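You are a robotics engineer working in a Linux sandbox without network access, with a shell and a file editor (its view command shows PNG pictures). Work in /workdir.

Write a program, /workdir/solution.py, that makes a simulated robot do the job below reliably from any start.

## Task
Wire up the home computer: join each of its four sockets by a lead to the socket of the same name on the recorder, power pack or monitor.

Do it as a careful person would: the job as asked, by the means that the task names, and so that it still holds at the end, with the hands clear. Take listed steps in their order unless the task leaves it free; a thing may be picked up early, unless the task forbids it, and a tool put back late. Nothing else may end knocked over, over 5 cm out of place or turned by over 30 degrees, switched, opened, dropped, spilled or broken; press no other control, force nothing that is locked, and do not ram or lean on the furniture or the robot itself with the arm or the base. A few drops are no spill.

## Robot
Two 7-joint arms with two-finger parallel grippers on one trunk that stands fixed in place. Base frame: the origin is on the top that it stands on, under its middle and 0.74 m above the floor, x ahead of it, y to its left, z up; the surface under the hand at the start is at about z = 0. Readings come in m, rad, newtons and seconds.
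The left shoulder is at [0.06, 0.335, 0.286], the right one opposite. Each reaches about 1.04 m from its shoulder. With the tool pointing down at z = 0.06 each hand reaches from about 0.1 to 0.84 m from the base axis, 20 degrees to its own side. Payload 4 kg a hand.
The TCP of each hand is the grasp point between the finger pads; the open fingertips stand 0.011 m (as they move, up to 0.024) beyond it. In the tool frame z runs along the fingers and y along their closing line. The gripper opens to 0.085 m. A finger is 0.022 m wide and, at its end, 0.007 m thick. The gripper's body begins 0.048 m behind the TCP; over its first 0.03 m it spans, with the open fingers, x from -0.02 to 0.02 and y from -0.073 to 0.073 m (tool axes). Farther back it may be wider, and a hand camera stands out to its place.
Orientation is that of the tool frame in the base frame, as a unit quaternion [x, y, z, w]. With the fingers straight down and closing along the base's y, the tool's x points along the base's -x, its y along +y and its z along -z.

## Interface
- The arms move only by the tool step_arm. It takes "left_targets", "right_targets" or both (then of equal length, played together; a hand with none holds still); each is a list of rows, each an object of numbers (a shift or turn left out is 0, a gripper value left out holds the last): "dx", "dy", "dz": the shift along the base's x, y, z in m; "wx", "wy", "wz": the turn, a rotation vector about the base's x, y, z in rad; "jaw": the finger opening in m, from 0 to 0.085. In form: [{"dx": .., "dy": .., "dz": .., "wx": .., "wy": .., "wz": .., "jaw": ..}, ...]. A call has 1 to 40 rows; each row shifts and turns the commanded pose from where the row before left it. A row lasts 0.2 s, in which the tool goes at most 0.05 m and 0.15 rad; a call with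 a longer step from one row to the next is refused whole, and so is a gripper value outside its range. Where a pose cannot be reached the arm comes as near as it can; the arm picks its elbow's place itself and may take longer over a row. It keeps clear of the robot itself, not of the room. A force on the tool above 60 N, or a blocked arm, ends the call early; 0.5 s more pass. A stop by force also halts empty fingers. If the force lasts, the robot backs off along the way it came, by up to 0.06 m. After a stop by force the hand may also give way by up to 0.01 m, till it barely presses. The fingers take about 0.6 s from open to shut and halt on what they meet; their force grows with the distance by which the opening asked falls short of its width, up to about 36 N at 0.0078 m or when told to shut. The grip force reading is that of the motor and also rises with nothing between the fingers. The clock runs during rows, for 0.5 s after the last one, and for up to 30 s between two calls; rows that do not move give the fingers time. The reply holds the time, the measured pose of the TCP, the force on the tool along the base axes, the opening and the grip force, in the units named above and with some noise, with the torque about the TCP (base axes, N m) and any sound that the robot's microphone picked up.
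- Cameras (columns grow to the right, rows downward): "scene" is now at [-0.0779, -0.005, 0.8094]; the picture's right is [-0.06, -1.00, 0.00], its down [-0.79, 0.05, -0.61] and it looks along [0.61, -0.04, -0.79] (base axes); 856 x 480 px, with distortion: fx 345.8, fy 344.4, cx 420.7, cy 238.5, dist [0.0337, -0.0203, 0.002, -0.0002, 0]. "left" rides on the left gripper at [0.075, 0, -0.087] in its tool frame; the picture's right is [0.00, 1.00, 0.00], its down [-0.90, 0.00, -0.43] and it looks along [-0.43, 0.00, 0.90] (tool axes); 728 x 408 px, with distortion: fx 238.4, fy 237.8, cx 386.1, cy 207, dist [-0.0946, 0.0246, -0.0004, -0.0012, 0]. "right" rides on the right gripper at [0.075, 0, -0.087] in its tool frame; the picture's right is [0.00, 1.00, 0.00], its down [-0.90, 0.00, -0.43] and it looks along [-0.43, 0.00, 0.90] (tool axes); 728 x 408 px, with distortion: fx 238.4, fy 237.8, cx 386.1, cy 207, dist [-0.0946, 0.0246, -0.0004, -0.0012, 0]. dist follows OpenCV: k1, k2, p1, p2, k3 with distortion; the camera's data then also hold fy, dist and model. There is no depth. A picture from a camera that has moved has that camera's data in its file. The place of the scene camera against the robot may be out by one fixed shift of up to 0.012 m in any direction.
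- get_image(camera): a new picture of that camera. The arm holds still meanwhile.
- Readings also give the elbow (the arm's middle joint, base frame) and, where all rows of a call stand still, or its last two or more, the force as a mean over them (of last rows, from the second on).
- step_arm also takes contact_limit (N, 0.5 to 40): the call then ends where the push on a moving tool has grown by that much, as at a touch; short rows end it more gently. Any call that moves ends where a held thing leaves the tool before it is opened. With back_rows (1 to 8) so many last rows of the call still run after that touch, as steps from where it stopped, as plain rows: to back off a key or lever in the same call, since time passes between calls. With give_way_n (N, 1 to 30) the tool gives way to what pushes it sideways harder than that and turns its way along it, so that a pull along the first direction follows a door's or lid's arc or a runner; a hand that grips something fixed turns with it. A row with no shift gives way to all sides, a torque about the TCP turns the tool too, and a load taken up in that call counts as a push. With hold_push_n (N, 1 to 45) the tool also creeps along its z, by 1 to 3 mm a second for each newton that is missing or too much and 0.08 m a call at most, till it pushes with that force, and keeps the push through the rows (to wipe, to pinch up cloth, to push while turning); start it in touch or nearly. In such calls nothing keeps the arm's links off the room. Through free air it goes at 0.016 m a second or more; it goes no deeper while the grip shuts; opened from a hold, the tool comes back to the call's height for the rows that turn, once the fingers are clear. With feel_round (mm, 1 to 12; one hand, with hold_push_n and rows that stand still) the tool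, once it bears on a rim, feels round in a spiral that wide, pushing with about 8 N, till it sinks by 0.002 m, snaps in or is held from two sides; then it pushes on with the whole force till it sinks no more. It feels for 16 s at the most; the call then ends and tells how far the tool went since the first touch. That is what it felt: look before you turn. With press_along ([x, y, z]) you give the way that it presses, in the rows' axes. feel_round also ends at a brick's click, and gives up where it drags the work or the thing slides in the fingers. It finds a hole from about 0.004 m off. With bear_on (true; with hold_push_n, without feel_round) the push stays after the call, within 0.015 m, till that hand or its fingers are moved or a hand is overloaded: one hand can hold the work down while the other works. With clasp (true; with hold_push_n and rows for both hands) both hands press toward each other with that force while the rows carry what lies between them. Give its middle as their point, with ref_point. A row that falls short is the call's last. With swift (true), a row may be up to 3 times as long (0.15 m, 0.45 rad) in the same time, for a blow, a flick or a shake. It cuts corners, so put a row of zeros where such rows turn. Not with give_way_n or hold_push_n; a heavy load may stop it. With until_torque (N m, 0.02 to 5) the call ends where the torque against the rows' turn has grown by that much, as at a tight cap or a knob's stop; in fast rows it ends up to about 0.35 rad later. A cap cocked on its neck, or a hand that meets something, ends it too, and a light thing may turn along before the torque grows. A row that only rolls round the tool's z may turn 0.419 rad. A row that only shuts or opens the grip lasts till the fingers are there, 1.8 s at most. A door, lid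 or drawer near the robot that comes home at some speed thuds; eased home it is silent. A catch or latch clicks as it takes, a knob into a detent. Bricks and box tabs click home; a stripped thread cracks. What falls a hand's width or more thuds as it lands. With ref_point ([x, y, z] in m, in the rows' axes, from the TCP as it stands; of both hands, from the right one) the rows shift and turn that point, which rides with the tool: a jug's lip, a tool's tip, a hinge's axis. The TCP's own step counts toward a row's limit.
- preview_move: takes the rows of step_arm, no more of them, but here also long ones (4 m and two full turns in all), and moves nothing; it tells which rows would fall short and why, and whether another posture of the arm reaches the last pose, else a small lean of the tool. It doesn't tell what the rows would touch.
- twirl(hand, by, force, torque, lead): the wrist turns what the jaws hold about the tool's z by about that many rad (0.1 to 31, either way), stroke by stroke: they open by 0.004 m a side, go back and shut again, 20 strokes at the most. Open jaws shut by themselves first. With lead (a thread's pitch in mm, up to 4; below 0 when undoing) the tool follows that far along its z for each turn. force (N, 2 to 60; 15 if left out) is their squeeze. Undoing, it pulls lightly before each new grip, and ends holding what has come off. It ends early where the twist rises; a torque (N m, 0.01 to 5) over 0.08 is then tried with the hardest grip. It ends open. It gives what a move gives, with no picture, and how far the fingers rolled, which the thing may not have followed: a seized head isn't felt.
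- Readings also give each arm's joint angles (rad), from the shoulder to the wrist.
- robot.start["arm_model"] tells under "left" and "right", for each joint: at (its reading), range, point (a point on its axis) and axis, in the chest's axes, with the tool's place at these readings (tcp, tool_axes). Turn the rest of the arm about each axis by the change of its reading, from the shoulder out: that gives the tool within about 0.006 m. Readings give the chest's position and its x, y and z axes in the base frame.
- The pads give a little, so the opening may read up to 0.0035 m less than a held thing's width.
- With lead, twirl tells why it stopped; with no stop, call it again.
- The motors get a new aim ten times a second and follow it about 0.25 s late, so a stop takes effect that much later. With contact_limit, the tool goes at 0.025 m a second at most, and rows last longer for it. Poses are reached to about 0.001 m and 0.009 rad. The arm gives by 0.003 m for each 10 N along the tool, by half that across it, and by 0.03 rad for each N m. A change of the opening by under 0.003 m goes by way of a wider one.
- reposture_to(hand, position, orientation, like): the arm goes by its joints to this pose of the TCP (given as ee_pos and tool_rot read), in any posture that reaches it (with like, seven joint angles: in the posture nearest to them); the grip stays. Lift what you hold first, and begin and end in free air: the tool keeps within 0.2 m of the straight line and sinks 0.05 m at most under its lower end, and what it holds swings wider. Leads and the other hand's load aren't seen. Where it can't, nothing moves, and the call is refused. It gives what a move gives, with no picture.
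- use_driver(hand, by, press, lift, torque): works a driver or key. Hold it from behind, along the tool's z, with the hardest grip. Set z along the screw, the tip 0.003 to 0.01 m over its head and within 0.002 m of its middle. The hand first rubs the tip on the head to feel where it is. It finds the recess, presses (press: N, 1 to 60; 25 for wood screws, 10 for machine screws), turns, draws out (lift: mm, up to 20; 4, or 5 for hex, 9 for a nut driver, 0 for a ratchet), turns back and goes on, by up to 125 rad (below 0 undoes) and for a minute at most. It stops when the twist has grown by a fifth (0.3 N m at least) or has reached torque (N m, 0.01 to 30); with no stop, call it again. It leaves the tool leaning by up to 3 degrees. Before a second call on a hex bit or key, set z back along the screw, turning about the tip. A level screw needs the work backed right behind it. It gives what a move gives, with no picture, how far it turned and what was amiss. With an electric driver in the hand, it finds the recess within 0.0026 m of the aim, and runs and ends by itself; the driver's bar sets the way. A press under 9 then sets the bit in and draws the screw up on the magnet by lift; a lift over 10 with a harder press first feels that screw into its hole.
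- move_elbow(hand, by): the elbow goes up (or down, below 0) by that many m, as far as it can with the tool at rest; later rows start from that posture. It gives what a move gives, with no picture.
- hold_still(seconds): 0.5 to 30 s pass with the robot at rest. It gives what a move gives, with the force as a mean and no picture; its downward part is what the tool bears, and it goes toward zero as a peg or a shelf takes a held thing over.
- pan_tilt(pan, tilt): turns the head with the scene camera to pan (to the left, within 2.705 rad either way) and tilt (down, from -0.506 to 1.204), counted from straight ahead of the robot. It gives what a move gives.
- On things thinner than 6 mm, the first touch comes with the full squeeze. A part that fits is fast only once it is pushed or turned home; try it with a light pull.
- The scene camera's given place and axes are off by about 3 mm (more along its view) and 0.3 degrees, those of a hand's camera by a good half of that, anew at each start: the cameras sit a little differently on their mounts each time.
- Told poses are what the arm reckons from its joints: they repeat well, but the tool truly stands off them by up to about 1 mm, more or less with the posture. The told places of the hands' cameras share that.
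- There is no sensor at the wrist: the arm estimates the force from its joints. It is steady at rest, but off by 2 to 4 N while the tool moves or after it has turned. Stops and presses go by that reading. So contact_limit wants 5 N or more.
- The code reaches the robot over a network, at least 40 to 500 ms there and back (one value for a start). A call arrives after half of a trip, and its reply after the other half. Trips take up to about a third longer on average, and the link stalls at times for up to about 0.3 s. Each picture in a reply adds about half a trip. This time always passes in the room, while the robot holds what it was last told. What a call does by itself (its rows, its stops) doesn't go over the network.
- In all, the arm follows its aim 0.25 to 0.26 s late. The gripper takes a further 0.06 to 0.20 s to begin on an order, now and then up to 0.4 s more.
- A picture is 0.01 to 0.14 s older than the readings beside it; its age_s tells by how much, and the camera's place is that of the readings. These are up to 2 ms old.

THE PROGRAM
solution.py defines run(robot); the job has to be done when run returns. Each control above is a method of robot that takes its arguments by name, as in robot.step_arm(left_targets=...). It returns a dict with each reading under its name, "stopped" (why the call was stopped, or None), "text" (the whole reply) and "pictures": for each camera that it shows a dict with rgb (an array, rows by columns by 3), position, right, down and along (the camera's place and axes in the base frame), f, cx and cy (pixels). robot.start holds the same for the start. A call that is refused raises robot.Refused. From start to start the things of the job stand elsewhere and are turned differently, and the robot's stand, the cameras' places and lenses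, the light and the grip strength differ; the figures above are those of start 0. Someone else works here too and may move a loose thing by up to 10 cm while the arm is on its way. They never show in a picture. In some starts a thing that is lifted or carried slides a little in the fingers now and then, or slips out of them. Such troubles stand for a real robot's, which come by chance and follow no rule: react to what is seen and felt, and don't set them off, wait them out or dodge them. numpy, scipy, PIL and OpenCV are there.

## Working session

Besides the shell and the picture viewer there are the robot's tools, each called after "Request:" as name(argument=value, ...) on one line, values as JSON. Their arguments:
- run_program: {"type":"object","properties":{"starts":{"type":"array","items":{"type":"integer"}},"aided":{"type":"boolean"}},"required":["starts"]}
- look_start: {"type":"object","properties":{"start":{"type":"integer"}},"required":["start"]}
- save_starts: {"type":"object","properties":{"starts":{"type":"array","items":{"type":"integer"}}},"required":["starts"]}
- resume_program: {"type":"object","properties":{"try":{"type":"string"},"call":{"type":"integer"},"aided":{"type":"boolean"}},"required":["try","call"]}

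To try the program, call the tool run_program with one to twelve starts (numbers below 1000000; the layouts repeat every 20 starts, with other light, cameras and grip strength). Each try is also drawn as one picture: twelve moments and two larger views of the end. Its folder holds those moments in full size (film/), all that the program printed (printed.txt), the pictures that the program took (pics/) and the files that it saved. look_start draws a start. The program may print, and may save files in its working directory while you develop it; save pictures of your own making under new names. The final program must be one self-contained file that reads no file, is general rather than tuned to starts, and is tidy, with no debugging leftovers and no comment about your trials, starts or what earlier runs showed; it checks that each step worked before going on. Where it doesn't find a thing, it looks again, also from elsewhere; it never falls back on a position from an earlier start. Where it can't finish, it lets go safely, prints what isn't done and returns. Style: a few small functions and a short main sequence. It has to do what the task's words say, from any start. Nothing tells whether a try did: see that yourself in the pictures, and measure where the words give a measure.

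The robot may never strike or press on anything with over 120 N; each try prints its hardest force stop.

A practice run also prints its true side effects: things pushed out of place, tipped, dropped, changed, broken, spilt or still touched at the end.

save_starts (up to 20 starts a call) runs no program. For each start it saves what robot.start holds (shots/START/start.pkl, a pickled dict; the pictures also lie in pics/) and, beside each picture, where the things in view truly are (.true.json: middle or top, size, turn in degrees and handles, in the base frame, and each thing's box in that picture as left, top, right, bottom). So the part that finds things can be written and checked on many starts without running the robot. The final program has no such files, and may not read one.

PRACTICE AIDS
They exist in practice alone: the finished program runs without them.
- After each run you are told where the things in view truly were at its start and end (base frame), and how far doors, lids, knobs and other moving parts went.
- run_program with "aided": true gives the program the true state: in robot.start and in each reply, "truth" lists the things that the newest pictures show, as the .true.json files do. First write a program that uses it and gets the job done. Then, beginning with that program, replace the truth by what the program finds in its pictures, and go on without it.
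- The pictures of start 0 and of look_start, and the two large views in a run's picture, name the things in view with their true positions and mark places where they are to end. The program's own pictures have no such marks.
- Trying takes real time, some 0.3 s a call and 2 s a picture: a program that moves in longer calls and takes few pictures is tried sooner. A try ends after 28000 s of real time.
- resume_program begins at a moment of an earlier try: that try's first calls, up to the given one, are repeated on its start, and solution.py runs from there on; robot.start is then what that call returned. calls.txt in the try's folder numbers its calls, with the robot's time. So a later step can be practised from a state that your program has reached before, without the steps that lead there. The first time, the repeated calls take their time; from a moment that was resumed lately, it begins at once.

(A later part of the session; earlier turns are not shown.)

Request:
run_program(starts=[28,20,21,22,23,24,25,26,27,29,31,33], aided=true)

```text
start 28: the program ran to its end; ended at 803 s after 404 calls; force stops 0; side effects: none; picture: runs/019_start28/film.png
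truly, at the start (base frame, m): white lead middle [0.666, -0.255, 0.004]; white plug middle [0.524, -0.157, 0.006], turned 99.0 degrees; white plug middle [0.561, -0.393, 0.006], turned 99.0 degrees; grey lead middle [0.681, -0.221, 0.003]; grey plug middle [0.568, -0.217, 0.006], turned 124.0 degrees; grey plug middle [0.64, -0.325, 0.006], turned 123.0 degrees; blue lead middle [0.729, 0.042, -0.004]; blue plug middle [0.605, -0.075, 0.006], turned 88.0 degrees; blue plug middle [0.655, 0.175, 0.006], turned 85.0 degrees; yellow lead middle [0.679, 0.115, 0.002]; yellow plug middle [0.59, -0.109, 0.006], turned 105.0 degrees; yellow plug middle [0.518, 0.28, 0.006], turned 102.0 degrees; data recorder middle [0.358, -0.349, 0.033], turned 91.0 degrees; power resistor middle [0.498, -0.565, 0.115], turned 98.0 degrees; fume fan plug middle [0.292, -0.582, 0.143], turned 90.0 degrees; power pack middle [0.345, 0.115, 0.031], turned 90.0 degrees
truly, at the end (base frame, m): white lead middle [0.622, -0.263, 0.007]; white plug middle [0.523, -0.158, 0.006], turned 98.0 degrees; white plug middle [0.472, -0.374, 0.032], turned 92.0 degrees; grey lead middle [0.563, -0.26, 0.018]; grey plug middle [0.469, -0.207, 0.032], turned 90.0 degrees; grey plug middle [0.472, -0.314, 0.032], turned 91.0 degrees; blue lead middle [0.584, 0.034, 0.016]; blue plug middle [0.471, -0.057, 0.032], turned 91.0 degrees; blue plug middle [0.471, 0.115, 0.032], turned 90.0 degrees; yellow lead middle [0.624, 0.108, 0.007]; yellow plug middle [0.537, -0.133, 0.006], turned 108.0 degrees; yellow plug middle [0.476, 0.285, 0.032], turned 87.0 degrees; test monitor middle [0.35, 0.293, 0.095], turned 87.0 degrees; power resistor middle [0.498, -0.565, 0.115], turned 98.0 degrees; data recorder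 middle [0.346, -0.348, 0.033], turned 92.0 degrees; fume fan plug middle [0.292, -0.582, 0.143], turned 90.0 degrees
Looking again: the right arm was stopped: stopped in row 1 (right hand): the arm was blocked (upper arm on something outside); the commanded pose is now the measured one.
Looking again: the left arm was stopped: stopped in row 1 (right hand): the arm was blocked (forearm on something outside); the commanded pose is now the measured one.
Looking again: the right hand has not got where it was sent.
Looking again: the right hand has not got where it was sent.
Looking again: the right hand has not got where it was sent.
Looking again: the right hand has not got where it was sent.
Looking again: the right hand has not got where it was sent.
Looking again: the right hand has not got where it was sent.
Looking again: the right hand has not got where it was sent.
Looking again: the right hand has not got where it was sent.
Looking again: the fingers have missed the VIDEO plug.
Looking again: the right hand has not got where it was sent.
Looking again: the fingers have missed the VIDEO plug.
Looking again: the fingers have missed the EAR plug.
Looking again: the right arm was stopped: stopped in row 4 (right hand): the held thing left the tool; the commanded pose is now the measured one.
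Not joined: EAR, VIDEO

start 20: the program ran to its end; ended at 416 s after 268 calls; force stops 0; side effects: none; picture: runs/019_start20/film.png
truly, at the start (base frame, m): white lead middle [0.665, -0.245, -0.003]; white plug middle [0.556, -0.112, 0.006], turned 83.0 degrees; white plug middle [0.528, -0.348, 0.006], turned 83.0 degrees; grey lead middle [0.635, -0.221, 0.003]; grey plug middle [0.543, -0.155, 0.006], turned 90.0 degrees; grey plug middle [0.542, -0.285, 0.006], turned 90.0 degrees; blue lead middle [0.647, 0.074, 0.002]; blue plug middle [0.494, 0.01, 0.006], turned 65.0 degrees; blue plug middle [0.616, 0.224, 0.006], turned 67.0 degrees; yellow lead middle [0.658, 0.155, -0.001]; yellow plug middle [0.571, -0.069, 0.006], turned 111.0 degrees; yellow plug middle [0.474, 0.312, 0.006], turned 101.0 degrees; power pack middle [0.335, 0.156, 0.031], turned 89.0 degrees; power resistor middle [0.448, -0.515, 0.115], turned 98.0 degrees; data recorder middle [0.295, -0.297, 0.033], turned 90.0 degrees; test monitor middle [0.297, 0.314, 0.095], turned 90.0 degrees
truly, at the end (base frame, m): white lead middle [0.551, -0.22, 0.013]; white plug middle [0.434, -0.098, 0.032], turned 89.0 degrees; white plug middle [0.419, -0.328, 0.032], turned 90.0 degrees; grey lead middle [0.517, -0.216, 0.018]; grey plug middle [0.431, -0.158, 0.032], turned 90.0 degrees; grey plug middle [0.419, -0.268, 0.032], turned 90.0 degrees; blue lead middle [0.559, 0.073, 0.014]; blue plug middle [0.436, -0.008, 0.032], turned 89.0 degrees; blue plug middle [0.46, 0.153, 0.032], turned 89.0 degrees; yellow lead middle [0.569, 0.178, 0.012]; yellow plug middle [0.436, 0.051, 0.032], turned 88.0 degrees; yellow plug middle [0.424, 0.315, 0.032],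 turned 90.0 degrees; data recorder middle [0.294, -0.298, 0.033], turned 90.0 degrees; power resistor middle [0.448, -0.515, 0.115], turned 98.0 degrees; test monitor middle [0.297, 0.314, 0.095], turned 90.0 degrees; home computer middle [0.308, -0.051, 0.032], turned 89.0 degrees
All four leads are plugged in.

start 21: the program ran to its end; ended at 466 s after 285 calls; force stops 0; side effects: none; picture: runs/019_start21/film.png
truly, at the start (base frame, m): white lead middle [0.637, -0.236, 0.002]; white plug middle [0.512, -0.115, 0.006], turned 90.0 degrees; white plug middle [0.511, -0.355, 0.006], turned 90.0 degrees; grey lead middle [0.616, -0.287, 0.003]; grey plug middle [0.554, -0.193, 0.006], turned 69.0 degrees; grey plug middle [0.506, -0.314, 0.006], turned 69.0 degrees; blue lead middle [0.684, 0.063, -0.004]; blue plug middle [0.617, -0.082, 0.006], turned 104.0 degrees; blue plug middle [0.556, 0.159, 0.006], turned 104.0 degrees; yellow lead middle [0.66, 0.136, 0.002]; yellow plug middle [0.539, -0.076, 0.006], turned 90.0 degrees; yellow plug middle [0.54, 0.319, 0.006], turned 90.0 degrees; power pack middle [0.3, 0.165, 0.031], turned 89.0 degrees; home computer middle [0.299, -0.059, 0.032], turned 91.0 degrees; data recorder middle [0.304, -0.302, 0.033], turned 91.0 degrees; power resistor middle [0.448, -0.515, 0.115], turned 98.0 degrees
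truly, at the end (base frame, m): white lead middle [0.548, -0.217, 0.012]; white plug middle [0.421, -0.102, 0.032], turned 91.0 degrees; white plug middle [0.423, -0.33, 0.032], turned 92.0 degrees; grey lead middle [0.513, -0.215, 0.019]; grey plug middle [0.422, -0.162, 0.032], turned 91.0 degrees; grey plug middle [0.421, -0.27, 0.032], turned 91.0 degrees; blue lead middle [0.536, 0.076, 0.015]; blue plug middle [0.422, -0.012, 0.032], turned 91.0 degrees; blue plug middle [0.426, 0.163, 0.032], turned 89.0 degrees; yellow lead middle [0.575, 0.188, 0.012]; yellow plug middle [0.421, 0.047, 0.032], turned 90.0 degrees; yellow plug middle [0.434, 0.329, 0.032], turned 88.0 degrees; data recorder middle [0.296, -0.304, 0.033], turned 92.0 degrees; power resistor middle [0.448, -0.515, 0.115], turned 98.0 degrees; test monitor middle [0.307, 0.332, 0.095], turned 89.0 degrees; home computer middle [0.296, -0.059, 0.032], turned 91.0 degrees
All four leads are plugged in.

start 22: the program ran to its end; ended at 441 s after 285 calls; force stops 0; side effects: none; picture: runs/019_start22/film.png
truly, at the start (base frame, m): white lead middle [0.602, -0.26, 0.002]; white plug middle [0.493, -0.125, 0.006], turned 83.0 degrees; white plug middle [0.463, -0.363, 0.006], turned 83.0 degrees; grey lead middle [0.577, -0.247, 0.003]; grey plug middle [0.49, -0.177, 0.006], turned 86.0 degrees; grey plug middle [0.482, -0.306, 0.006], turned 86.0 degrees; blue lead middle [0.62, 0.211, 0.005]; blue plug middle [0.586, 0.052, 0.007], turned 120.0 degrees; blue plug middle [0.474, 0.272, 0.006], turned 116.0 degrees; yellow lead middle [0.613, 0.171, 0.002]; yellow plug middle [0.483, -0.029, 0.006], turned 91.0 degrees; yellow plug middle [0.48, 0.366,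 0.006], turned 86.0 degrees; power resistor middle [0.448, -0.515, 0.115], turned 98.0 degrees; data recorder middle [0.304, -0.299, 0.033], turned 94.0 degrees; power pack middle [0.313, 0.166, 0.031], turned 93.0 degrees; fuse middle [0.45, -0.585, 0.113], turned -175.0 degrees
truly, at the end (base frame, m): white lead middle [0.551, -0.209, 0.012]; white plug middle [0.426, -0.094, 0.032], turned 90.0 degrees; white plug middle [0.425, -0.322, 0.032], turned 94.0 degrees; grey lead middle [0.516, -0.208, 0.018]; grey plug middle [0.426, -0.154, 0.032], turned 90.0 degrees; grey plug middle [0.421, -0.263, 0.032], turned 93.0 degrees; blue lead middle [0.544, 0.084, 0.014]; blue plug middle [0.429, -0.004, 0.032], turned 90.0 degrees; blue plug middle [0.439, 0.173, 0.032], turned 93.0 degrees; yellow lead middle [0.585, 0.183, 0.01]; yellow plug middle [0.429, 0.056, 0.032], turned 89.0 degrees; yellow plug middle [0.432, 0.327, 0.032], turned 87.0 degrees; data recorder middle [0.298, -0.3, 0.033], turned 94.0 degrees; power resistor middle [0.448, -0.515, 0.115], turned 98.0 degrees; test monitor middle [0.305, 0.335, 0.095], turned 86.0 degrees; home computer middle [0.302, -0.048, 0.032], turned 90.0 degrees
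All four leads are plugged in.

start 23: the program ran to its end; ended at 420 s after 265 calls; force stops 0; side effects: none; picture: runs/019_start23/film.png
truly, at the start (base frame, m): white lead middle [0.665, -0.277, 0.002]; white plug middle [0.527, -0.172, 0.006], turned 97.0 degrees; white plug middle [0.555, -0.411, 0.006], turned 97.0 degrees; grey lead middle [0.635, -0.327, 0.003]; grey plug middle [0.592, -0.223, 0.006], turned 58.0 degrees; grey plug middle [0.523, -0.333, 0.006], turned 58.0 degrees; blue lead middle [0.665, 0.064, 0.002]; blue plug middle [0.54, -0.037, 0.006], turned 78.0 degrees; blue plug middle [0.592, 0.207, 0.006], turned 78.0 degrees; yellow lead middle [0.693, 0.08, 0.002]; yellow plug middle [0.581, -0.131, 0.006], turned 96.0 degrees; yellow plug middle [0.538, 0.262, 0.006], turned 96.0 degrees; power pack middle [0.373, 0.109, 0.031], turned 93.0 degrees; data recorder middle [0.355, -0.351, 0.033], turned 98.0 degrees; test monitor middle [0.351, 0.294, 0.095], turned 86.0 degrees; power resistor middle [0.498, -0.565, 0.115], turned 98.0 degrees
truly, at the end (base frame, m): white lead middle [0.6, -0.255, 0.012]; white plug middle [0.469, -0.147, 0.032], turned 90.0 degrees; white plug middle [0.479, -0.37, 0.032], turned 97.0 degrees; grey lead middle [0.563, -0.254, 0.018]; grey plug middle [0.469, -0.207, 0.032], turned 90.0 degrees; grey plug middle [0.472, -0.311, 0.032], turned 96.0 degrees; blue lead middle [0.594, 0.029, 0.014]; blue plug middle [0.471, -0.057, 0.032], turned 90.0 degrees; blue plug middle [0.498, 0.117, 0.032], turned 94.0 degrees; yellow lead middle [0.628, 0.127, 0.01]; yellow plug middle [0.471, 0.003, 0.032], turned 90.0 degrees; yellow plug middle [0.477, 0.285, 0.032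], turned 86.0 degrees; data recorder middle [0.351, -0.355, 0.033], turned 97.0 degrees; home computer middle [0.344, -0.102, 0.032], turned 90.0 degrees; test monitor middle [0.351, 0.294, 0.095], turned 86.0 degrees; fume fan plug middle [0.292, -0.582, 0.143], turned 90.0 degrees
All four leads are plugged in.

start 24: the program ran to its end; ended at 474 s after 270 calls; force stops 0; side effects: none; picture: runs/019_start24/film.png
truly, at the start (base frame, m): white lead middle [0.606, -0.271, 0.002]; white plug middle [0.487, -0.145, 0.006], turned 87.0 degrees; white plug middle [0.475, -0.385, 0.006], turned 87.0 degrees; grey lead middle [0.599, -0.274, 0.003]; grey plug middle [0.509, -0.207, 0.006], turned 89.0 degrees; grey plug middle [0.506, -0.337, 0.006], turned 89.0 degrees; blue lead middle [0.657, 0.107, 0.002]; blue plug middle [0.573, -0.028, 0.006], turned 97.0 degrees; blue plug middle [0.539, 0.218, 0.006], turned 98.0 degrees; yellow lead middle [0.66, 0.109, -0.002]; yellow plug middle [0.534, -0.085, 0.006], turned 90.0 degrees; yellow plug middle [0.523, 0.308, 0.006], turned 89.0 degrees; power pack middle [0.309, 0.152, 0.031], turned 90.0 degrees; test monitor middle [0.317, 0.319, 0.095], turned 91.0 degrees; power resistor middle [0.448, -0.515, 0.115], turned 98.0 degrees; home computer middle [0.3, -0.052, 0.032], turned 89.0 degrees
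truly, at the end (base frame, m): white lead middle [0.549, -0.215, 0.012]; white plug middle [0.42, -0.098, 0.032], turned 90.0 degrees; white plug middle [0.424, -0.33, 0.032], turned 93.0 degrees; grey lead middle [0.513, -0.213, 0.018]; grey plug middle [0.421, -0.159, 0.032], turned 89.0 degrees; grey plug middle [0.421, -0.27, 0.032], turned 93.0 degrees; blue lead middle [0.541, 0.076, 0.014]; blue plug middle [0.424, -0.009, 0.032], turned 89.0 degrees; blue plug middle [0.432, 0.152, 0.032], turned 90.0 degrees; yellow lead middle [0.556, 0.131, 0.012]; yellow plug middle [0.425, 0.051, 0.032], turned 88.0 degrees; yellow plug middle [0.444, 0.323, 0.032], turned 91.0 degrees; data recorder middle [0.298, -0.307, 0.033], turned 93.0 degrees; power resistor middle [0.448, -0.515, 0.115], turned 98.0 degrees; test monitor middle [0.317, 0.319, 0.095], turned 91.0 degrees; home computer middle [0.296, -0.052, 0.032], turned 89.0 degrees
All four leads are plugged in.

start 25: the program ran to its end; ended at 529 s after 278 calls; force stops 0; side effects: none; picture: runs/019_start25/film.png
truly, at the start (base frame, m): white lead middle [0.606, -0.282, -0.001]; white plug middle [0.487, -0.157, 0.006], turned 87.0 degrees; white plug middle [0.475, -0.395, 0.006], turned 87.0 degrees; grey lead middle [0.546, -0.308, 0.003]; grey plug middle [0.477, -0.219, 0.006], turned 73.0 degrees; grey plug middle [0.439, -0.343, 0.006], turned 73.0 degrees; blue lead middle [0.586, 0.119, 0.003]; blue plug middle [0.529, -0.03, 0.007], turned 109.0 degrees; blue plug middle [0.451, 0.207, 0.006], turned 109.0 degrees; yellow lead middle [0.557, 0.065, 0.003]; yellow plug middle [0.402, -0.117, 0.006], turned 83.0 degrees; yellow plug middle [0.449, 0.275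, 0.006], turned 83.0 degrees; power resistor middle [0.398, -0.565, 0.115], turned 98.0 degrees; fuse middle [0.4, -0.635, 0.113], turned -175.0 degrees; data recorder middle [0.26, -0.36, 0.033], turned 94.0 degrees; fuse middle [0.4, -0.665, 0.113], turned 170.0 degrees
truly, at the end (base frame, m): white lead middle [0.497, -0.267, 0.012]; white plug middle [0.369, -0.15, 0.032], turned 90.0 degrees; white plug middle [0.374, -0.384, 0.032], turned 93.0 degrees; grey lead middle [0.462, -0.264, 0.018]; grey plug middle [0.369, -0.21, 0.032], turned 90.0 degrees; grey plug middle [0.372, -0.324, 0.032], turned 92.0 degrees; blue lead middle [0.494, 0.028, 0.014]; blue plug middle [0.372, -0.06, 0.032], turned 90.0 degrees; blue plug middle [0.393, 0.109, 0.032], turned 85.0 degrees; yellow lead middle [0.501, 0.084, 0.012]; yellow plug middle [0.371, 0.0, 0.032], turned 89.0 degrees; yellow plug middle [0.38, 0.283, 0.032], turned 88.0 degrees; data recorder middle [0.247, -0.36, 0.033], turned 93.0 degrees; power resistor middle [0.398, -0.565, 0.115], turned 98.0 degrees; home computer middle [0.244, -0.105, 0.032], turned 90.0 degrees; test monitor middle [0.253, 0.286, 0.095], turned 89.0 degrees
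All four leads are plugged in.

start 26: the program ran to its end; ended at 501 s after 293 calls; force stops 0; side effects: none; picture: runs/019_start26/film.png
truly, at the start (base frame, m): white lead middle [0.632, -0.351, 0.002]; white plug middle [0.551, -0.199, 0.006], turned 72.0 degrees; white plug middle [0.476, -0.427, 0.006], turned 72.0 degrees; grey lead middle [0.568, -0.272, 0.003]; grey plug middle [0.475, -0.205, 0.006], turned 91.0 degrees; grey plug middle [0.477, -0.335, 0.006], turned 91.0 degrees; blue lead middle [0.575, 0.116, 0.002]; blue plug middle [0.465, -0.001, 0.006], turned 86.0 degrees; blue plug middle [0.484, 0.248, 0.006], turned 86.0 degrees; yellow lead middle [0.661, 0.086, -0.01]; yellow plug middle [0.503, -0.094, 0.006], turned 86.0 degrees; yellow plug middle [0.551, 0.295, 0.006], turned 83.0 degrees; power resistor middle [0.448, -0.565, 0.115], turned 98.0 degrees; power pack middle [0.295, 0.115, 0.031], turned 90.0 degrees; test monitor middle [0.295, 0.273, 0.095], turned 90.0 degrees; fuse middle [0.45, -0.635, 0.113], turned -175.0 degrees
truly, at the end (base frame, m): white lead middle [0.544, -0.267, 0.012]; white plug middle [0.419, -0.151, 0.032], turned 90.0 degrees; white plug middle [0.419, -0.377, 0.032], turned 90.0 degrees; grey lead middle [0.511, -0.268, 0.019]; grey plug middle [0.419, -0.211, 0.032], turned 90.0 degrees; grey plug middle [0.419, -0.317, 0.032], turned 90.0 degrees; blue lead middle [0.531, 0.029, 0.014]; blue plug middle [0.421, -0.061, 0.032], turned 89.0 degrees; blue plug middle [0.422, 0.115, 0.032], turned 91.0 degrees; yellow lead middle [0.574, 0.12, 0.011]; yellow plug middle [0.421, -0.001, 0.032], turned 90.0 degrees; yellow plug middle [0.422, 0.273, 0.032],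 turned 90.0 degrees; data recorder middle [0.294, -0.347, 0.033], turned 90.0 degrees; power resistor middle [0.448, -0.565, 0.115], turned 98.0 degrees; home computer middle [0.294, -0.106, 0.032], turned 90.0 degrees; test monitor middle [0.295, 0.273, 0.095], turned 90.0 degrees
All four leads are plugged in.

start 27: the program ran to its end; ended at 553 s after 324 calls; force stops 0; side effects: none; picture: runs/019_start27/film.png
truly, at the start (base frame, m): white lead middle [0.686, -0.31, 0.002]; white plug middle [0.587, -0.168, 0.006], turned 79.0 degrees; white plug middle [0.539, -0.403, 0.006], turned 78.0 degrees; grey lead middle [0.624, -0.286, 0.003]; grey plug middle [0.529, -0.215, 0.006], turned 92.0 degrees; grey plug middle [0.534, -0.345, 0.006], turned 92.0 degrees; blue lead middle [0.657, 0.089, 0.004]; blue plug middle [0.535, -0.015, 0.006], turned 80.0 degrees; blue plug middle [0.581, 0.231, 0.006], turned 79.0 degrees; yellow lead middle [0.729, -0.01, -0.031]; yellow plug middle [0.606, -0.209, 0.006], turned 97.0 degrees; yellow plug middle [0.605, 0.177, 0.006], turned 89.0 degrees; power pack middle [0.359, 0.115, 0.031], turned 88.0 degrees; test monitor middle [0.353, 0.278, 0.095], turned 91.0 degrees; data recorder middle [0.346, -0.359, 0.033], turned 91.0 degrees; home computer middle [0.359, -0.106, 0.032], turned 90.0 degrees
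truly, at the end (base frame, m): white lead middle [0.594, -0.269, 0.012]; white plug middle [0.469, -0.149, 0.032], turned 90.0 degrees; white plug middle [0.471, -0.387, 0.032], turned 91.0 degrees; grey lead middle [0.561, -0.277, 0.019]; grey plug middle [0.469, -0.208, 0.032], turned 91.0 degrees; grey plug middle [0.47, -0.327, 0.032], turned 91.0 degrees; blue lead middle [0.589, 0.024, 0.014]; blue plug middle [0.471, -0.059, 0.032], turned 89.0 degrees; blue plug middle [0.484, 0.111, 0.032], turned 88.0 degrees; yellow lead middle [0.627, 0.125, 0.011]; yellow plug middle [0.471, 0.001, 0.032], turned 90.0 degrees; yellow plug middle [0.48, 0.28, 0.032], turned 90.0 degrees; data recorder middle [0.346, -0.36, 0.033], turned 91.0 degrees; home computer middle [0.344, -0.104, 0.032], turned 90.0 degrees; test monitor middle [0.353, 0.278, 0.095], turned 91.0 degrees; fume fan plug middle [0.292, -0.582, 0.143], turned 90.0 degrees
All four leads are plugged in.

start 29: the program ran to its end; ended at 485 s after 285 calls; force stops 0; side effects: none; picture: runs/019_start29/film.png
truly, at the start (base frame, m): white lead middle [0.611, -0.258, 0.002]; white plug middle [0.506, -0.121, 0.006], turned 81.0 degrees; white plug middle [0.469, -0.358, 0.006], turned 81.0 degrees; grey lead middle [0.604, -0.235, 0.003]; grey plug middle [0.504, -0.183, 0.006], turned 98.0 degrees; grey plug middle [0.522, -0.312, 0.006], turned 98.0 degrees; blue lead middle [0.614, 0.136, 0.002]; blue plug middle [0.488, 0.036, 0.006], turned 78.0 degrees; blue plug middle [0.542, 0.28, 0.006], turned 78.0 degrees; yellow lead middle [0.638, 0.153, 0.002]; yellow plug middle [0.497, -0.039, 0.006], turned 88.0 degrees; yellow plug middle [0.511, 0.356, 0.006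], turned 88.0 degrees; power pack middle [0.295, 0.165, 0.031], turned 90.0 degrees; test monitor middle [0.297, 0.324, 0.095], turned 89.0 degrees; power resistor middle [0.448, -0.515, 0.115], turned 98.0 degrees; data recorder middle [0.295, -0.297, 0.033], turned 90.0 degrees
truly, at the end (base frame, m): white lead middle [0.546, -0.221, 0.012]; white plug middle [0.422, -0.103, 0.032], turned 88.0 degrees; white plug middle [0.419, -0.328, 0.032], turned 90.0 degrees; grey lead middle [0.512, -0.217, 0.018]; grey plug middle [0.421, -0.163, 0.032], turned 89.0 degrees; grey plug middle [0.419, -0.268, 0.032], turned 90.0 degrees; blue lead middle [0.534, 0.077, 0.014]; blue plug middle [0.428, -0.013, 0.032], turned 88.0 degrees; blue plug middle [0.421, 0.165, 0.032], turned 90.0 degrees; yellow lead middle [0.577, 0.167, 0.01]; yellow plug middle [0.429, 0.047, 0.032], turned 87.0 degrees; yellow plug middle [0.424, 0.323, 0.032], turned 89.0 degrees; data recorder middle [0.294, -0.298, 0.033], turned 90.0 degrees; power resistor middle [0.448, -0.515, 0.115], turned 98.0 degrees; test monitor middle [0.297, 0.324, 0.095], turned 89.0 degrees; home computer middle [0.299, -0.054, 0.032], turned 88.0 degrees
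All four leads are plugged in.

start 31: the program ran to its end; ended at 524 s after 300 calls; force stops 0; side effects: none; picture: runs/019_start31/film.png
truly, at the start (base frame, m): white lead middle [0.614, -0.221, 0.003]; white plug middle [0.459, -0.139, 0.006], turned 106.0 degrees; white plug middle [0.526, -0.369, 0.006], turned 108.0 degrees; grey lead middle [0.632, -0.191, 0.003]; grey plug middle [0.573, -0.098, 0.006], turned 69.0 degrees; grey plug middle [0.519, -0.216, 0.006], turned 71.0 degrees; blue lead middle [0.601, 0.138, 0.002]; blue plug middle [0.471, 0.025, 0.006], turned 88.0 degrees; blue plug middle [0.529, 0.26, 0.006], turned 92.0 degrees; yellow lead middle [0.639, 0.153, 0.001]; yellow plug middle [0.478, -0.022, 0.006], turned 86.0 degrees; yellow plug middle [0.516, 0.371, 0.006], turned 75.0 degrees; power resistor middle [0.448, -0.515, 0.115], turned 98.0 degrees; data recorder middle [0.295, -0.297, 0.033], turned 90.0 degrees; power pack middle [0.311, 0.164, 0.031], turned 92.0 degrees; test monitor middle [0.306, 0.34, 0.095], turned 89.0 degrees
truly, at the end (base frame, m): white lead middle [0.532, -0.206, 0.013]; white plug middle [0.419, -0.097, 0.032], turned 90.0 degrees; white plug middle [0.419, -0.327, 0.032], turned 90.0 degrees; grey lead middle [0.511, -0.212, 0.017]; grey plug middle [0.419, -0.157, 0.032], turned 90.0 degrees; grey plug middle [0.419, -0.267, 0.032], turned 90.0 degrees; blue lead middle [0.539, 0.082, 0.014]; blue plug middle [0.421, -0.007, 0.032], turned 90.0 degrees; blue plug middle [0.437, 0.169, 0.032], turned 93.0 degrees; yellow lead middle [0.579, 0.176, 0.009]; yellow plug middle [0.421, 0.053, 0.032], turned 90.0 degrees; yellow plug middle [0.433, 0.337,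 0.032], turned 89.0 degrees; data recorder middle [0.294, -0.297, 0.033], turned 90.0 degrees; power resistor middle [0.448, -0.515, 0.115], turned 98.0 degrees; test monitor middle [0.306, 0.34, 0.095], turned 89.0 degrees; home computer middle [0.294, -0.052, 0.032], turned 90.0 degrees
All four leads are plugged in.

start 33: the program ran to its end; ended at 458 s after 292 calls; force stops 0; side effects: none; picture: runs/019_start33/film.png
truly, at the start (base frame, m): white lead middle [0.615, -0.24, 0.003]; white plug middle [0.491, -0.124, 0.006], turned 89.0 degrees; white plug middle [0.488, -0.363, 0.006], turned 94.0 degrees; grey lead middle [0.618, -0.26, 0.003]; grey plug middle [0.535, -0.184, 0.006], turned 83.0 degrees; grey plug middle [0.519, -0.313, 0.006], turned 84.0 degrees; blue lead middle [0.617, 0.134, 0.002]; blue plug middle [0.485, 0.043, 0.006], turned 73.0 degrees; blue plug middle [0.556, 0.282, 0.006], turned 73.0 degrees; yellow lead middle [0.648, 0.15, 0.0]; yellow plug middle [0.485, -0.024, 0.006], turned 81.0 degrees; yellow plug middle [0.546, 0.366, 0.006], turned 81.0 degrees; power resistor middle [0.448, -0.515, 0.115], turned 98.0 degrees; data recorder middle [0.31, -0.298, 0.033], turned 90.0 degrees; power pack middle [0.356, 0.169, 0.031], turned 92.0 degrees; home computer middle [0.31, -0.044, 0.032], turned 88.0 degrees
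truly, at the end (base frame, m): white lead middle [0.543, -0.211, 0.012]; white plug middle [0.42, -0.086, 0.032], turned 90.0 degrees; white plug middle [0.42, -0.329, 0.032], turned 90.0 degrees; grey lead middle [0.511, -0.207, 0.019]; grey plug middle [0.419, -0.146, 0.032], turned 90.0 degrees; grey plug middle [0.419, -0.269, 0.032], turned 90.0 degrees; blue lead middle [0.56, 0.081, 0.014]; blue plug middle [0.422, 0.004, 0.032], turned 89.0 degrees; blue plug middle [0.481, 0.174, 0.032], turned 93.0 degrees; yellow lead middle [0.581, 0.168, 0.01]; yellow plug middle [0.422, 0.063, 0.032], turned 88.0 degrees; yellow plug middle [0.433, 0.324, 0.032], turned 83.0 degrees; data recorder middle [0.294, -0.299, 0.033], turned 90.0 degrees; power resistor middle [0.448, -0.515, 0.115], turned 98.0 degrees; test monitor middle [0.307, 0.341, 0.095], turned 83.0 degrees; fume fan plug middle [0.242, -0.532, 0.143], turned 90.0 degrees
All four leads are plugged in.
```

```bash
cd /workdir; n=$(grep -n "blocked" runs/019_start28/out.txt | head -1 | cut -d: -f1); echo $n; grep -E "^## next_job" runs/019_start28/out.txt | cut -c1-170 | head -20; sed -n "$((n-22)),$((n+40))p" runs/019_start28/out.txt | grep -v push_home/shift | cut -c1-300
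```

```text
3
## next_job [Plug(MIC [ 0.637  -0.3215] yaw=30 fit=0.76 crowd=0.000 clear=True pale=0.056), Socket(MIC [ 0.464 -0.317] 0.0 open)]
## next_job [Plug(POWER [0.653 0.175] yaw=-10 fit=0.82 crowd=0.005 clear=True), Socket(POWER [0.454 0.116] 0.0 open)]
## next_job [Plug(EAR [ 0.558 -0.391] yaw=10 fit=0.93 crowd=0.000 clear=True pale=0.301), Socket(EAR [ 0.464 -0.376] 0.0 open)]
## next_job [Plug(POWER [ 0.605  -0.0755] yaw=0 fit=0.88 crowd=0.003 clear=True), Socket(POWER [ 0.454 -0.057] 0.0 open)]
## next_job [Plug(MIC [ 0.5525 -0.204 ] yaw=-10 fit=0.85 crowd=0.000 clear=True pale=0.081), Socket(MIC [ 0.449 -0.203] 0.0 open)]
## next_job [Plug(VIDEO [0.516 0.278] yaw=10 fit=0.77 crowd=0.101 clear=False), Socket(VIDEO [0.459 0.286] 0.0 open)]
## next_job [Plug(VIDEO [ 0.542 -0.137] yaw=20 fit=0.86 crowd=0.216 clear=False), Socket(VIDEO [0.453 0.003] 0.0 open)]
## next_job [Plug(VIDEO [ 0.5405 -0.1355] yaw=20 fit=0.82 crowd=0.211 clear=False), Socket(VIDEO [0.448 0.007] 0.0 open)]
## next_job [Plug(VIDEO [ 0.5365 -0.135 ] yaw=20 fit=0.86 crowd=0.207 clear=False), Socket(VIDEO [0.453 0.003] 0.0 open)]
## next_job [Plug(VIDEO [ 0.5395 -0.136 ] yaw=20 fit=0.87 crowd=0.203 clear=False), Socket(VIDEO [0.447 0.008] 0.0 open)]
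## next_job [Plug(EAR [ 0.5175 -0.1535] yaw=10 fit=0.85 crowd=0.159 clear=False pale=0.387), Socket(EAR [ 0.449 -0.143] 0.0 open)]
## next_job [Plug(VIDEO [ 0.5325 -0.134 ] yaw=20 fit=0.85 crowd=0.165 clear=False), Socket(VIDEO [0.453 0.003] 0.0 open)]sed: invalid option -- '1'
Usage: sed [OPTION]... {script-only-if-no-other-script} [input-file]...

  -n, --quiet, --silent
                 suppress automatic printing of pattern space
      --debug
                 annotate program execution
  -e script, --expression=script
                 add the script to the commands to be executed
  -f script-file, --file=script-file
                 add the contents of script-file to the commands to be executed
  --follow-symlinks
                 follow symlinks when processing in place
  -i[SUFFIX], --in-place[=SUFFIX]
                 edit files in place (makes backup if SUFFIX supplied)
  -l N, --line-length=N
                 specify the desired line-wrap length for the 'l' command
  --posix
                 disable all GNU extensions.
  -E, -r, --regexp-extended
                 use extended regular expressions in the script
                 (for portability use POSIX -E).
  -s, --separate
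                 consider files as separate rather than as a single,
                 continuous long stream.
      --sandbox
                 operate in sandbox mode (disable e/r/w commands).
  -u, --unbuffered
                 load minimal amounts of data from the input files and flush
                 the output buffers more often
  -z, --null-data
                 separate lines by NUL characters
      --help     display this help and exit
      --version  output version information and exit

If no -e, --expression, -f, or --file option is given, then the first
non-option argument is taken as the sed script to interpret.  All
remaining arguments are names of input files; if no input files are
specified, then the standard input is read.

GNU sed home page: <https://www.gnu.org/software/sed/>.
General help using GNU software: <https://www.gnu.org/gethelp/>.
```

View /workdir/runs/019_start28/film.png

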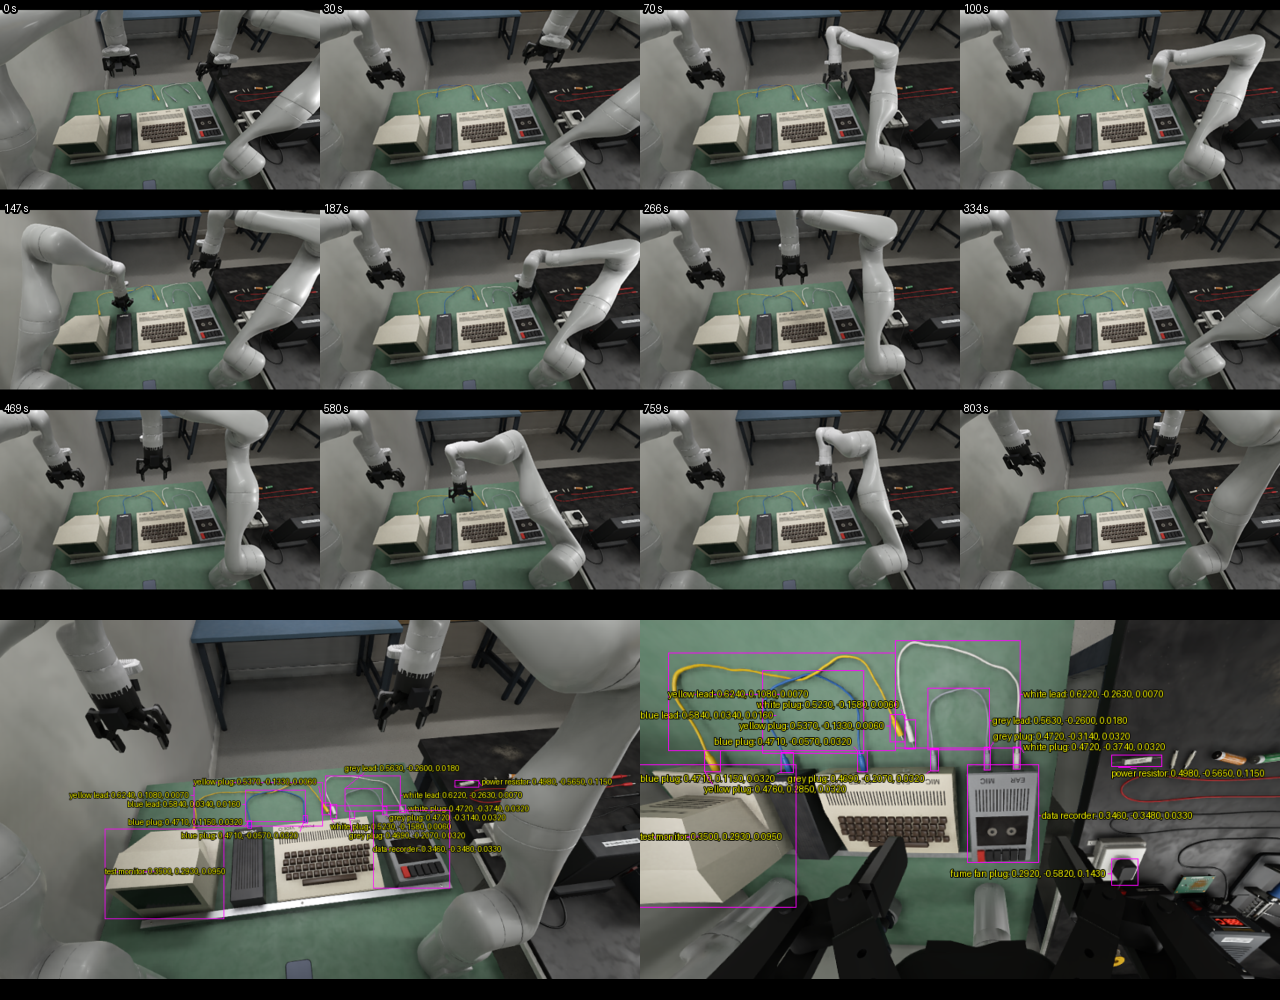

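```bash
cd /workdir; sed -n 1,22p runs/019_start28/out.txt | cut -c1-420; echo; grep -E "straighten_up|SETB|REFUSED" runs/019_start28/out.txt | sed -E 's/cmd=.*w=[0-9.]+//' | cut -c1-260 | head -60
```

```text
  1 r rise/set_jaw           t=0.8 at=[ 0.4305 -0.332   0.3171] cmd=[0 0 0] short=[0.1 0.2 0. ] F=[0.6, -0.9, -0.5] w=0.0851   
  2 r rise/travel            t=3.4 at=[ 0.4301 -0.3319  0.3604] cmd=[ 0.   0.  42.9] short=[ 0.4 -0.1 -0.4] F=[0.2, 0.6, 0.3] w=0.0851   
  3 r recover/straighten_up  t=6.5 at=[ 0.4177 -0.3395  0.4122] cmd=[0 0 0] short=[ 12.4   7.6 -51.8] F=[-0.7, 0.1, 0.4] w=0.0851 ['the right forearm leant on something, up to 54 N', 'hardest press of base, trunk or arm so far: 53 N', 'stopped (right hand): the arm was blocked (upper arm on something outside); the commanded pose is now the measured one'] stopped (right hand): the arm was blocked (upper arm on somethi
  4 l rise/set_jaw           t=7.4 at=[0.455  0.0661 0.3664] cmd=[0 0 0] short=[0.  0.1 0.1] F=[0.4, -0.6, 0.2] w=0.0851 ['the right forearm leant on something, up to 41 N', 'hardest press of base, trunk or arm so far: 53 N']  
  5 l rise/travel            t=8.4 at=[0.455  0.0661 0.3664] cmd=[0. 0. 0.] short=[0. 0. 0.] F=[-0.1, 0.1, -0.1] w=0.0851 ['the right forearm leant on something, up to 41 N', 'hardest press of base, trunk or arm so far: 53 N']  
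  6 l recover/straighten_up  t=16.4 at=[0.4995 0.3001 0.3602] cmd=[0 0 0] short=[ -44.5 -234.     6.2] F=[2.0, 0.0, -1.9] w=0.0851 ['the right forearm leant on something, up to 45 N', 'hardest press of base, trunk or arm so far: 53 N']  [0.087, 0.305, 0.031, 1.319, -0.009, 1.517, -0.056]
  7 l survey/travel          t=18.8 at=[0.5401 0.2502 0.1398] cmd=[  40.5  -50.1 -220.2] short=[-0.1 -0.2  0.2] F=[3.0, 0.2, -2.3] w=0.0851 ['the right forearm leant on something, up to 43 N', 'hardest press of base, trunk or arm so far: 53 N']  
  8 picture left survey 
  9 l survey/travel          t=23.9 at=[0.5285 0.0549 0.1404] cmd=[ -11.9 -195.1    0.2] short=[-0.3  0.2 -0.4] F=[3.4, 0.2, -1.6] w=0.0851 ['the right forearm leant on something, up to 47 N', 'hardest press of base, trunk or arm so far: 53 N']  
 10 picture left survey 
 11 l park/travel            t=28.7 at=[0.4998 0.3299 0.2799] cmd=[-28.5 275.1 139.6] short=[0.2 0.1 0.1] F=[2.2, -1.6, -1.1] w=0.0851 ['the right forearm leant on something, up to 48 N', 'hardest press of base, trunk or arm so far: 53 N']  
 12 r survey/travel          t=30.2 at=[ 0.4177 -0.3348  0.4093] cmd=[ 122.3  219.5 -272.2] short=[ 122.1  215.1 -269.4] F=[0.0, -2.0, 1.5] w=0.0851 ['the right upper arm leant on something, up to 65 N', 'hardest press of base, trunk or arm so far: 60 N', 'stopped in row 1 (right hand): the arm was blocked (upper arm on something outside); the commanded pose is now the measured one'] stopped in row 1 (right hand): th
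SETBACK in survey the right arm was stopped: stopped in row 1 (right hand): the arm was blocked (upper arm on something outside); the commanded pose is now the measured one
 13 l rise/set_jaw           t=31.1 at=[0.4997 0.33   0.2796] cmd=[0 0 0] short=[-0.1  0.   0.1] F=[1.1, -0.5, -2.0] w=0.0851 ['the right forearm leant on something, up to 52 N', 'hardest press of base, trunk or arm so far: 60 N']  
 14 l rise/travel            t=32.0 at=[0.5002 0.3299 0.2805] cmd=[ 0.   0.  80.4] short=[-0.5  0.1 79.5] F=[1.9, 0.1, 0.5] w=0.0851 ['the right forearm leant on something, up to 66 N', 'hardest press of base, trunk or arm so far: 66 N', 'stopped in row 1 (right hand): the arm was blocked (forearm on something outside); the commanded pose is now the measured one'] stopped in row 1 (right hand): the arm was blocked (f
 15 l rise/travel            t=33.0 at=[0.4995 0.3303 0.2807] cmd=[-0.4  0.  -0.6] short=[ 0.3 -0.4 -0.8] F=[0.8, 0.3, -0.7] w=0.0851 ['hardest press of base, trunk or arm so far: 66 N']  
 16 l rise/travel            t=36.6 at=[0.4298 0.3294 0.2794] cmd=[-69.7  -0.4  -0.8] short=[0.  0.5 0.5] F=[1.5, -1.2, -0.7] w=0.0851 ['hardest press of base, trunk or arm so far: 66 N']  
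 17 l rise/set_jaw           t=37.5 at=[0.4298 0.3295 0.2792] cmd=[0 0 0] short=[ 0.  -0.1  0.2] F=[1.1, -1.6, -0.4] w=0.0851 ['hardest press of base, trunk or arm so far: 66 N']  
 18 l rise/travel            t=41.5 at=[0.4296 0.3292 0.3598] cmd=[ 0.   0.  80.8] short=[0.2 0.3 0.2] F=[-0.3, 1.2, 0.2] w=0.0851 ['hardest press of base, trunk or arm so far: 66 N']  
 19 l recover/straighten_up  t=42.9 at=[0.501  0.2999 0.3593] cmd=[0 0 0] short=[-71.4  29.3   0.5] F=[0.6, 1.3, 1.8] w=0.0851 ['hardest press of base, trunk or arm so far: 66 N']  [0.086, 0.312, 0.026, 1.314, -0.003, 1.522, -0.061]
 20 r rise/set_jaw           t=43.8 at=[ 0.4179 -0.331   0.4089] cmd=[0 0 0] short=[0. 0. 0.] F=[0.1, 1.2, 1.0] w=0.0851 ['hardest press of base, trunk or arm so far: 66 N']  
 21 r rise/travel            t=44.8 at=[ 0.4179 -0.3309  0.4089] cmd=[0. 0. 0.] short=[ 0.  -0.1  0. ] F=[-0.1, 0.0, 0.3] w=0.0851 ['hardest press of base, trunk or arm so far: 66 N']  

  3 r recover/straighten_up  t=6.5 at=[ 0.4177 -0.3395  0.4122]  ['the right forearm leant on something, up to 54 N', 'hardest press of base, trunk or arm so far: 53 N', 'stopped (right hand): the arm was blocked (upper arm on something outside); the commanded
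  6 l recover/straighten_up  t=16.4 at=[0.4995 0.3001 0.3602]  ['the right forearm leant on something, up to 45 N', 'hardest press of base, trunk or arm so far: 53 N']  [0.087, 0.305, 0.031, 1.319, -0.009, 1.517, -0.056]
SETBACK in survey the right arm was stopped: stopped in row 1 (right hand): the arm was blocked (upper arm on something outside); the commanded pose is now the measured one
 19 l recover/straighten_up  t=42.9 at=[0.501  0.2999 0.3593]  ['hardest press of base, trunk or arm so far: 66 N']  [0.086, 0.312, 0.026, 1.314, -0.003, 1.522, -0.061]
 22 r recover/straighten_up  t=47.0 at=[ 0.4151 -0.3264  0.4214]  ['the right upper arm leant on something, up to 66 N', 'hardest press of base, trunk or arm so far: 66 N', 'stopped (right hand): the arm was blocked (upper arm on something outside); the comman
SETBACK in loose_plugs the right hand has not got where it was sent
169 r recover/straighten_up  t=315.8 at=[ 0.437  -0.2833  0.5261]  ['the right upper arm leant on something, up to 107 N', 'hardest press of base, trunk or arm so far: 105 N', 'stopped (right hand): the arm was blocked (upper arm on something outside); the com
172 l recover/straighten_up  t=321.7 at=[0.5001 0.2998 0.3595]  ['hardest press of base, trunk or arm so far: 105 N']  [0.073, 0.305, 0.012, 1.323, -0.005, 1.511, -0.066]
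SETBACK in inspect the right hand has not got where it was sent
256 r recover/straighten_up  t=477.1 at=[ 0.5002 -0.3004  0.3592]  ['hardest press of base, trunk or arm so far: 105 N']  [0.096, 0.305, 0.044, 1.325, -0.01, 1.511, -0.058]
259 l recover/straighten_up  t=482.9 at=[0.5002 0.2997 0.3597]  ['hardest press of base, trunk or arm so far: 105 N']  [0.066, 0.307, 0.0, 1.319, 0.0, 1.515, -0.065]
SETBACK in grip the fingers have missed the VIDEO plug
285 r recover/straighten_up  t=541.4 at=[ 0.5004 -0.299   0.3596]  ['hardest press of base, trunk or arm so far: 105 N']  [0.061, 0.307, -0.009, 1.319, 0.002, 1.513, -0.066]
288 l recover/straighten_up  t=547.2 at=[0.4998 0.2995 0.3594]  ['hardest press of base, trunk or arm so far: 105 N']  [0.066, 0.304, -0.002, 1.325, 0.002, 1.51, -0.065]
SETBACK in grip the right hand has not got where it was sent
313 r recover/straighten_up  t=603.7 at=[ 0.4998 -0.3005  0.36  ]  ['hardest press of base, trunk or arm so far: 105 N']  [0.054, 0.302, -0.012, 1.326, 0.0, 1.508, -0.066]
316 l recover/straighten_up  t=609.6 at=[0.5001 0.2995 0.3596]  ['hardest press of base, trunk or arm so far: 105 N']  [0.068, 0.305, 0.002, 1.323, 0.0, 1.511, -0.063]
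SETBACK in grip the fingers have missed the VIDEO plug
342 r recover/straighten_up  t=669.4 at=[ 0.5004 -0.2993  0.3595]  ['hardest press of base, trunk or arm so far: 105 N']  [0.058, 0.307, -0.01, 1.321, 0.0, 1.513, -0.065]
345 l recover/straighten_up  t=675.2 at=[0.4997 0.3    0.3604]  ['hardest press of base, trunk or arm so far: 105 N']  [0.063, 0.304, -0.002, 1.321, -0.002, 1.513, -0.066]
SETBACK in grip the fingers have missed the EAR plug
371 r recover/straighten_up  t=733.3 at=[ 0.4998 -0.2998  0.3604]  ['hardest press of base, trunk or arm so far: 105 N']  [0.072, 0.305, 0.01, 1.321, -0.005, 1.515, -0.063]
374 l recover/straighten_up  t=739.4 at=[0.5002 0.2997 0.36  ]  ['hardest press of base, trunk or arm so far: 105 N']  [0.065, 0.309, -0.003, 1.318, 0.002, 1.517, -0.065]
401 r recover/straighten_up  t=797.3 at=[ 0.4998 -0.2997  0.3602]  ['hardest press of base, trunk or arm so far: 105 N']  [0.068, 0.307, 0.007, 1.319, -0.003, 1.515, -0.061]
404 l recover/straighten_up  t=803.2 at=[0.5001 0.2998 0.36  ]  ['hardest press of base, trunk or arm so far: 105 N']  [0.066, 0.309, 0.002, 1.316, 0.0, 1.52, -0.065]
```

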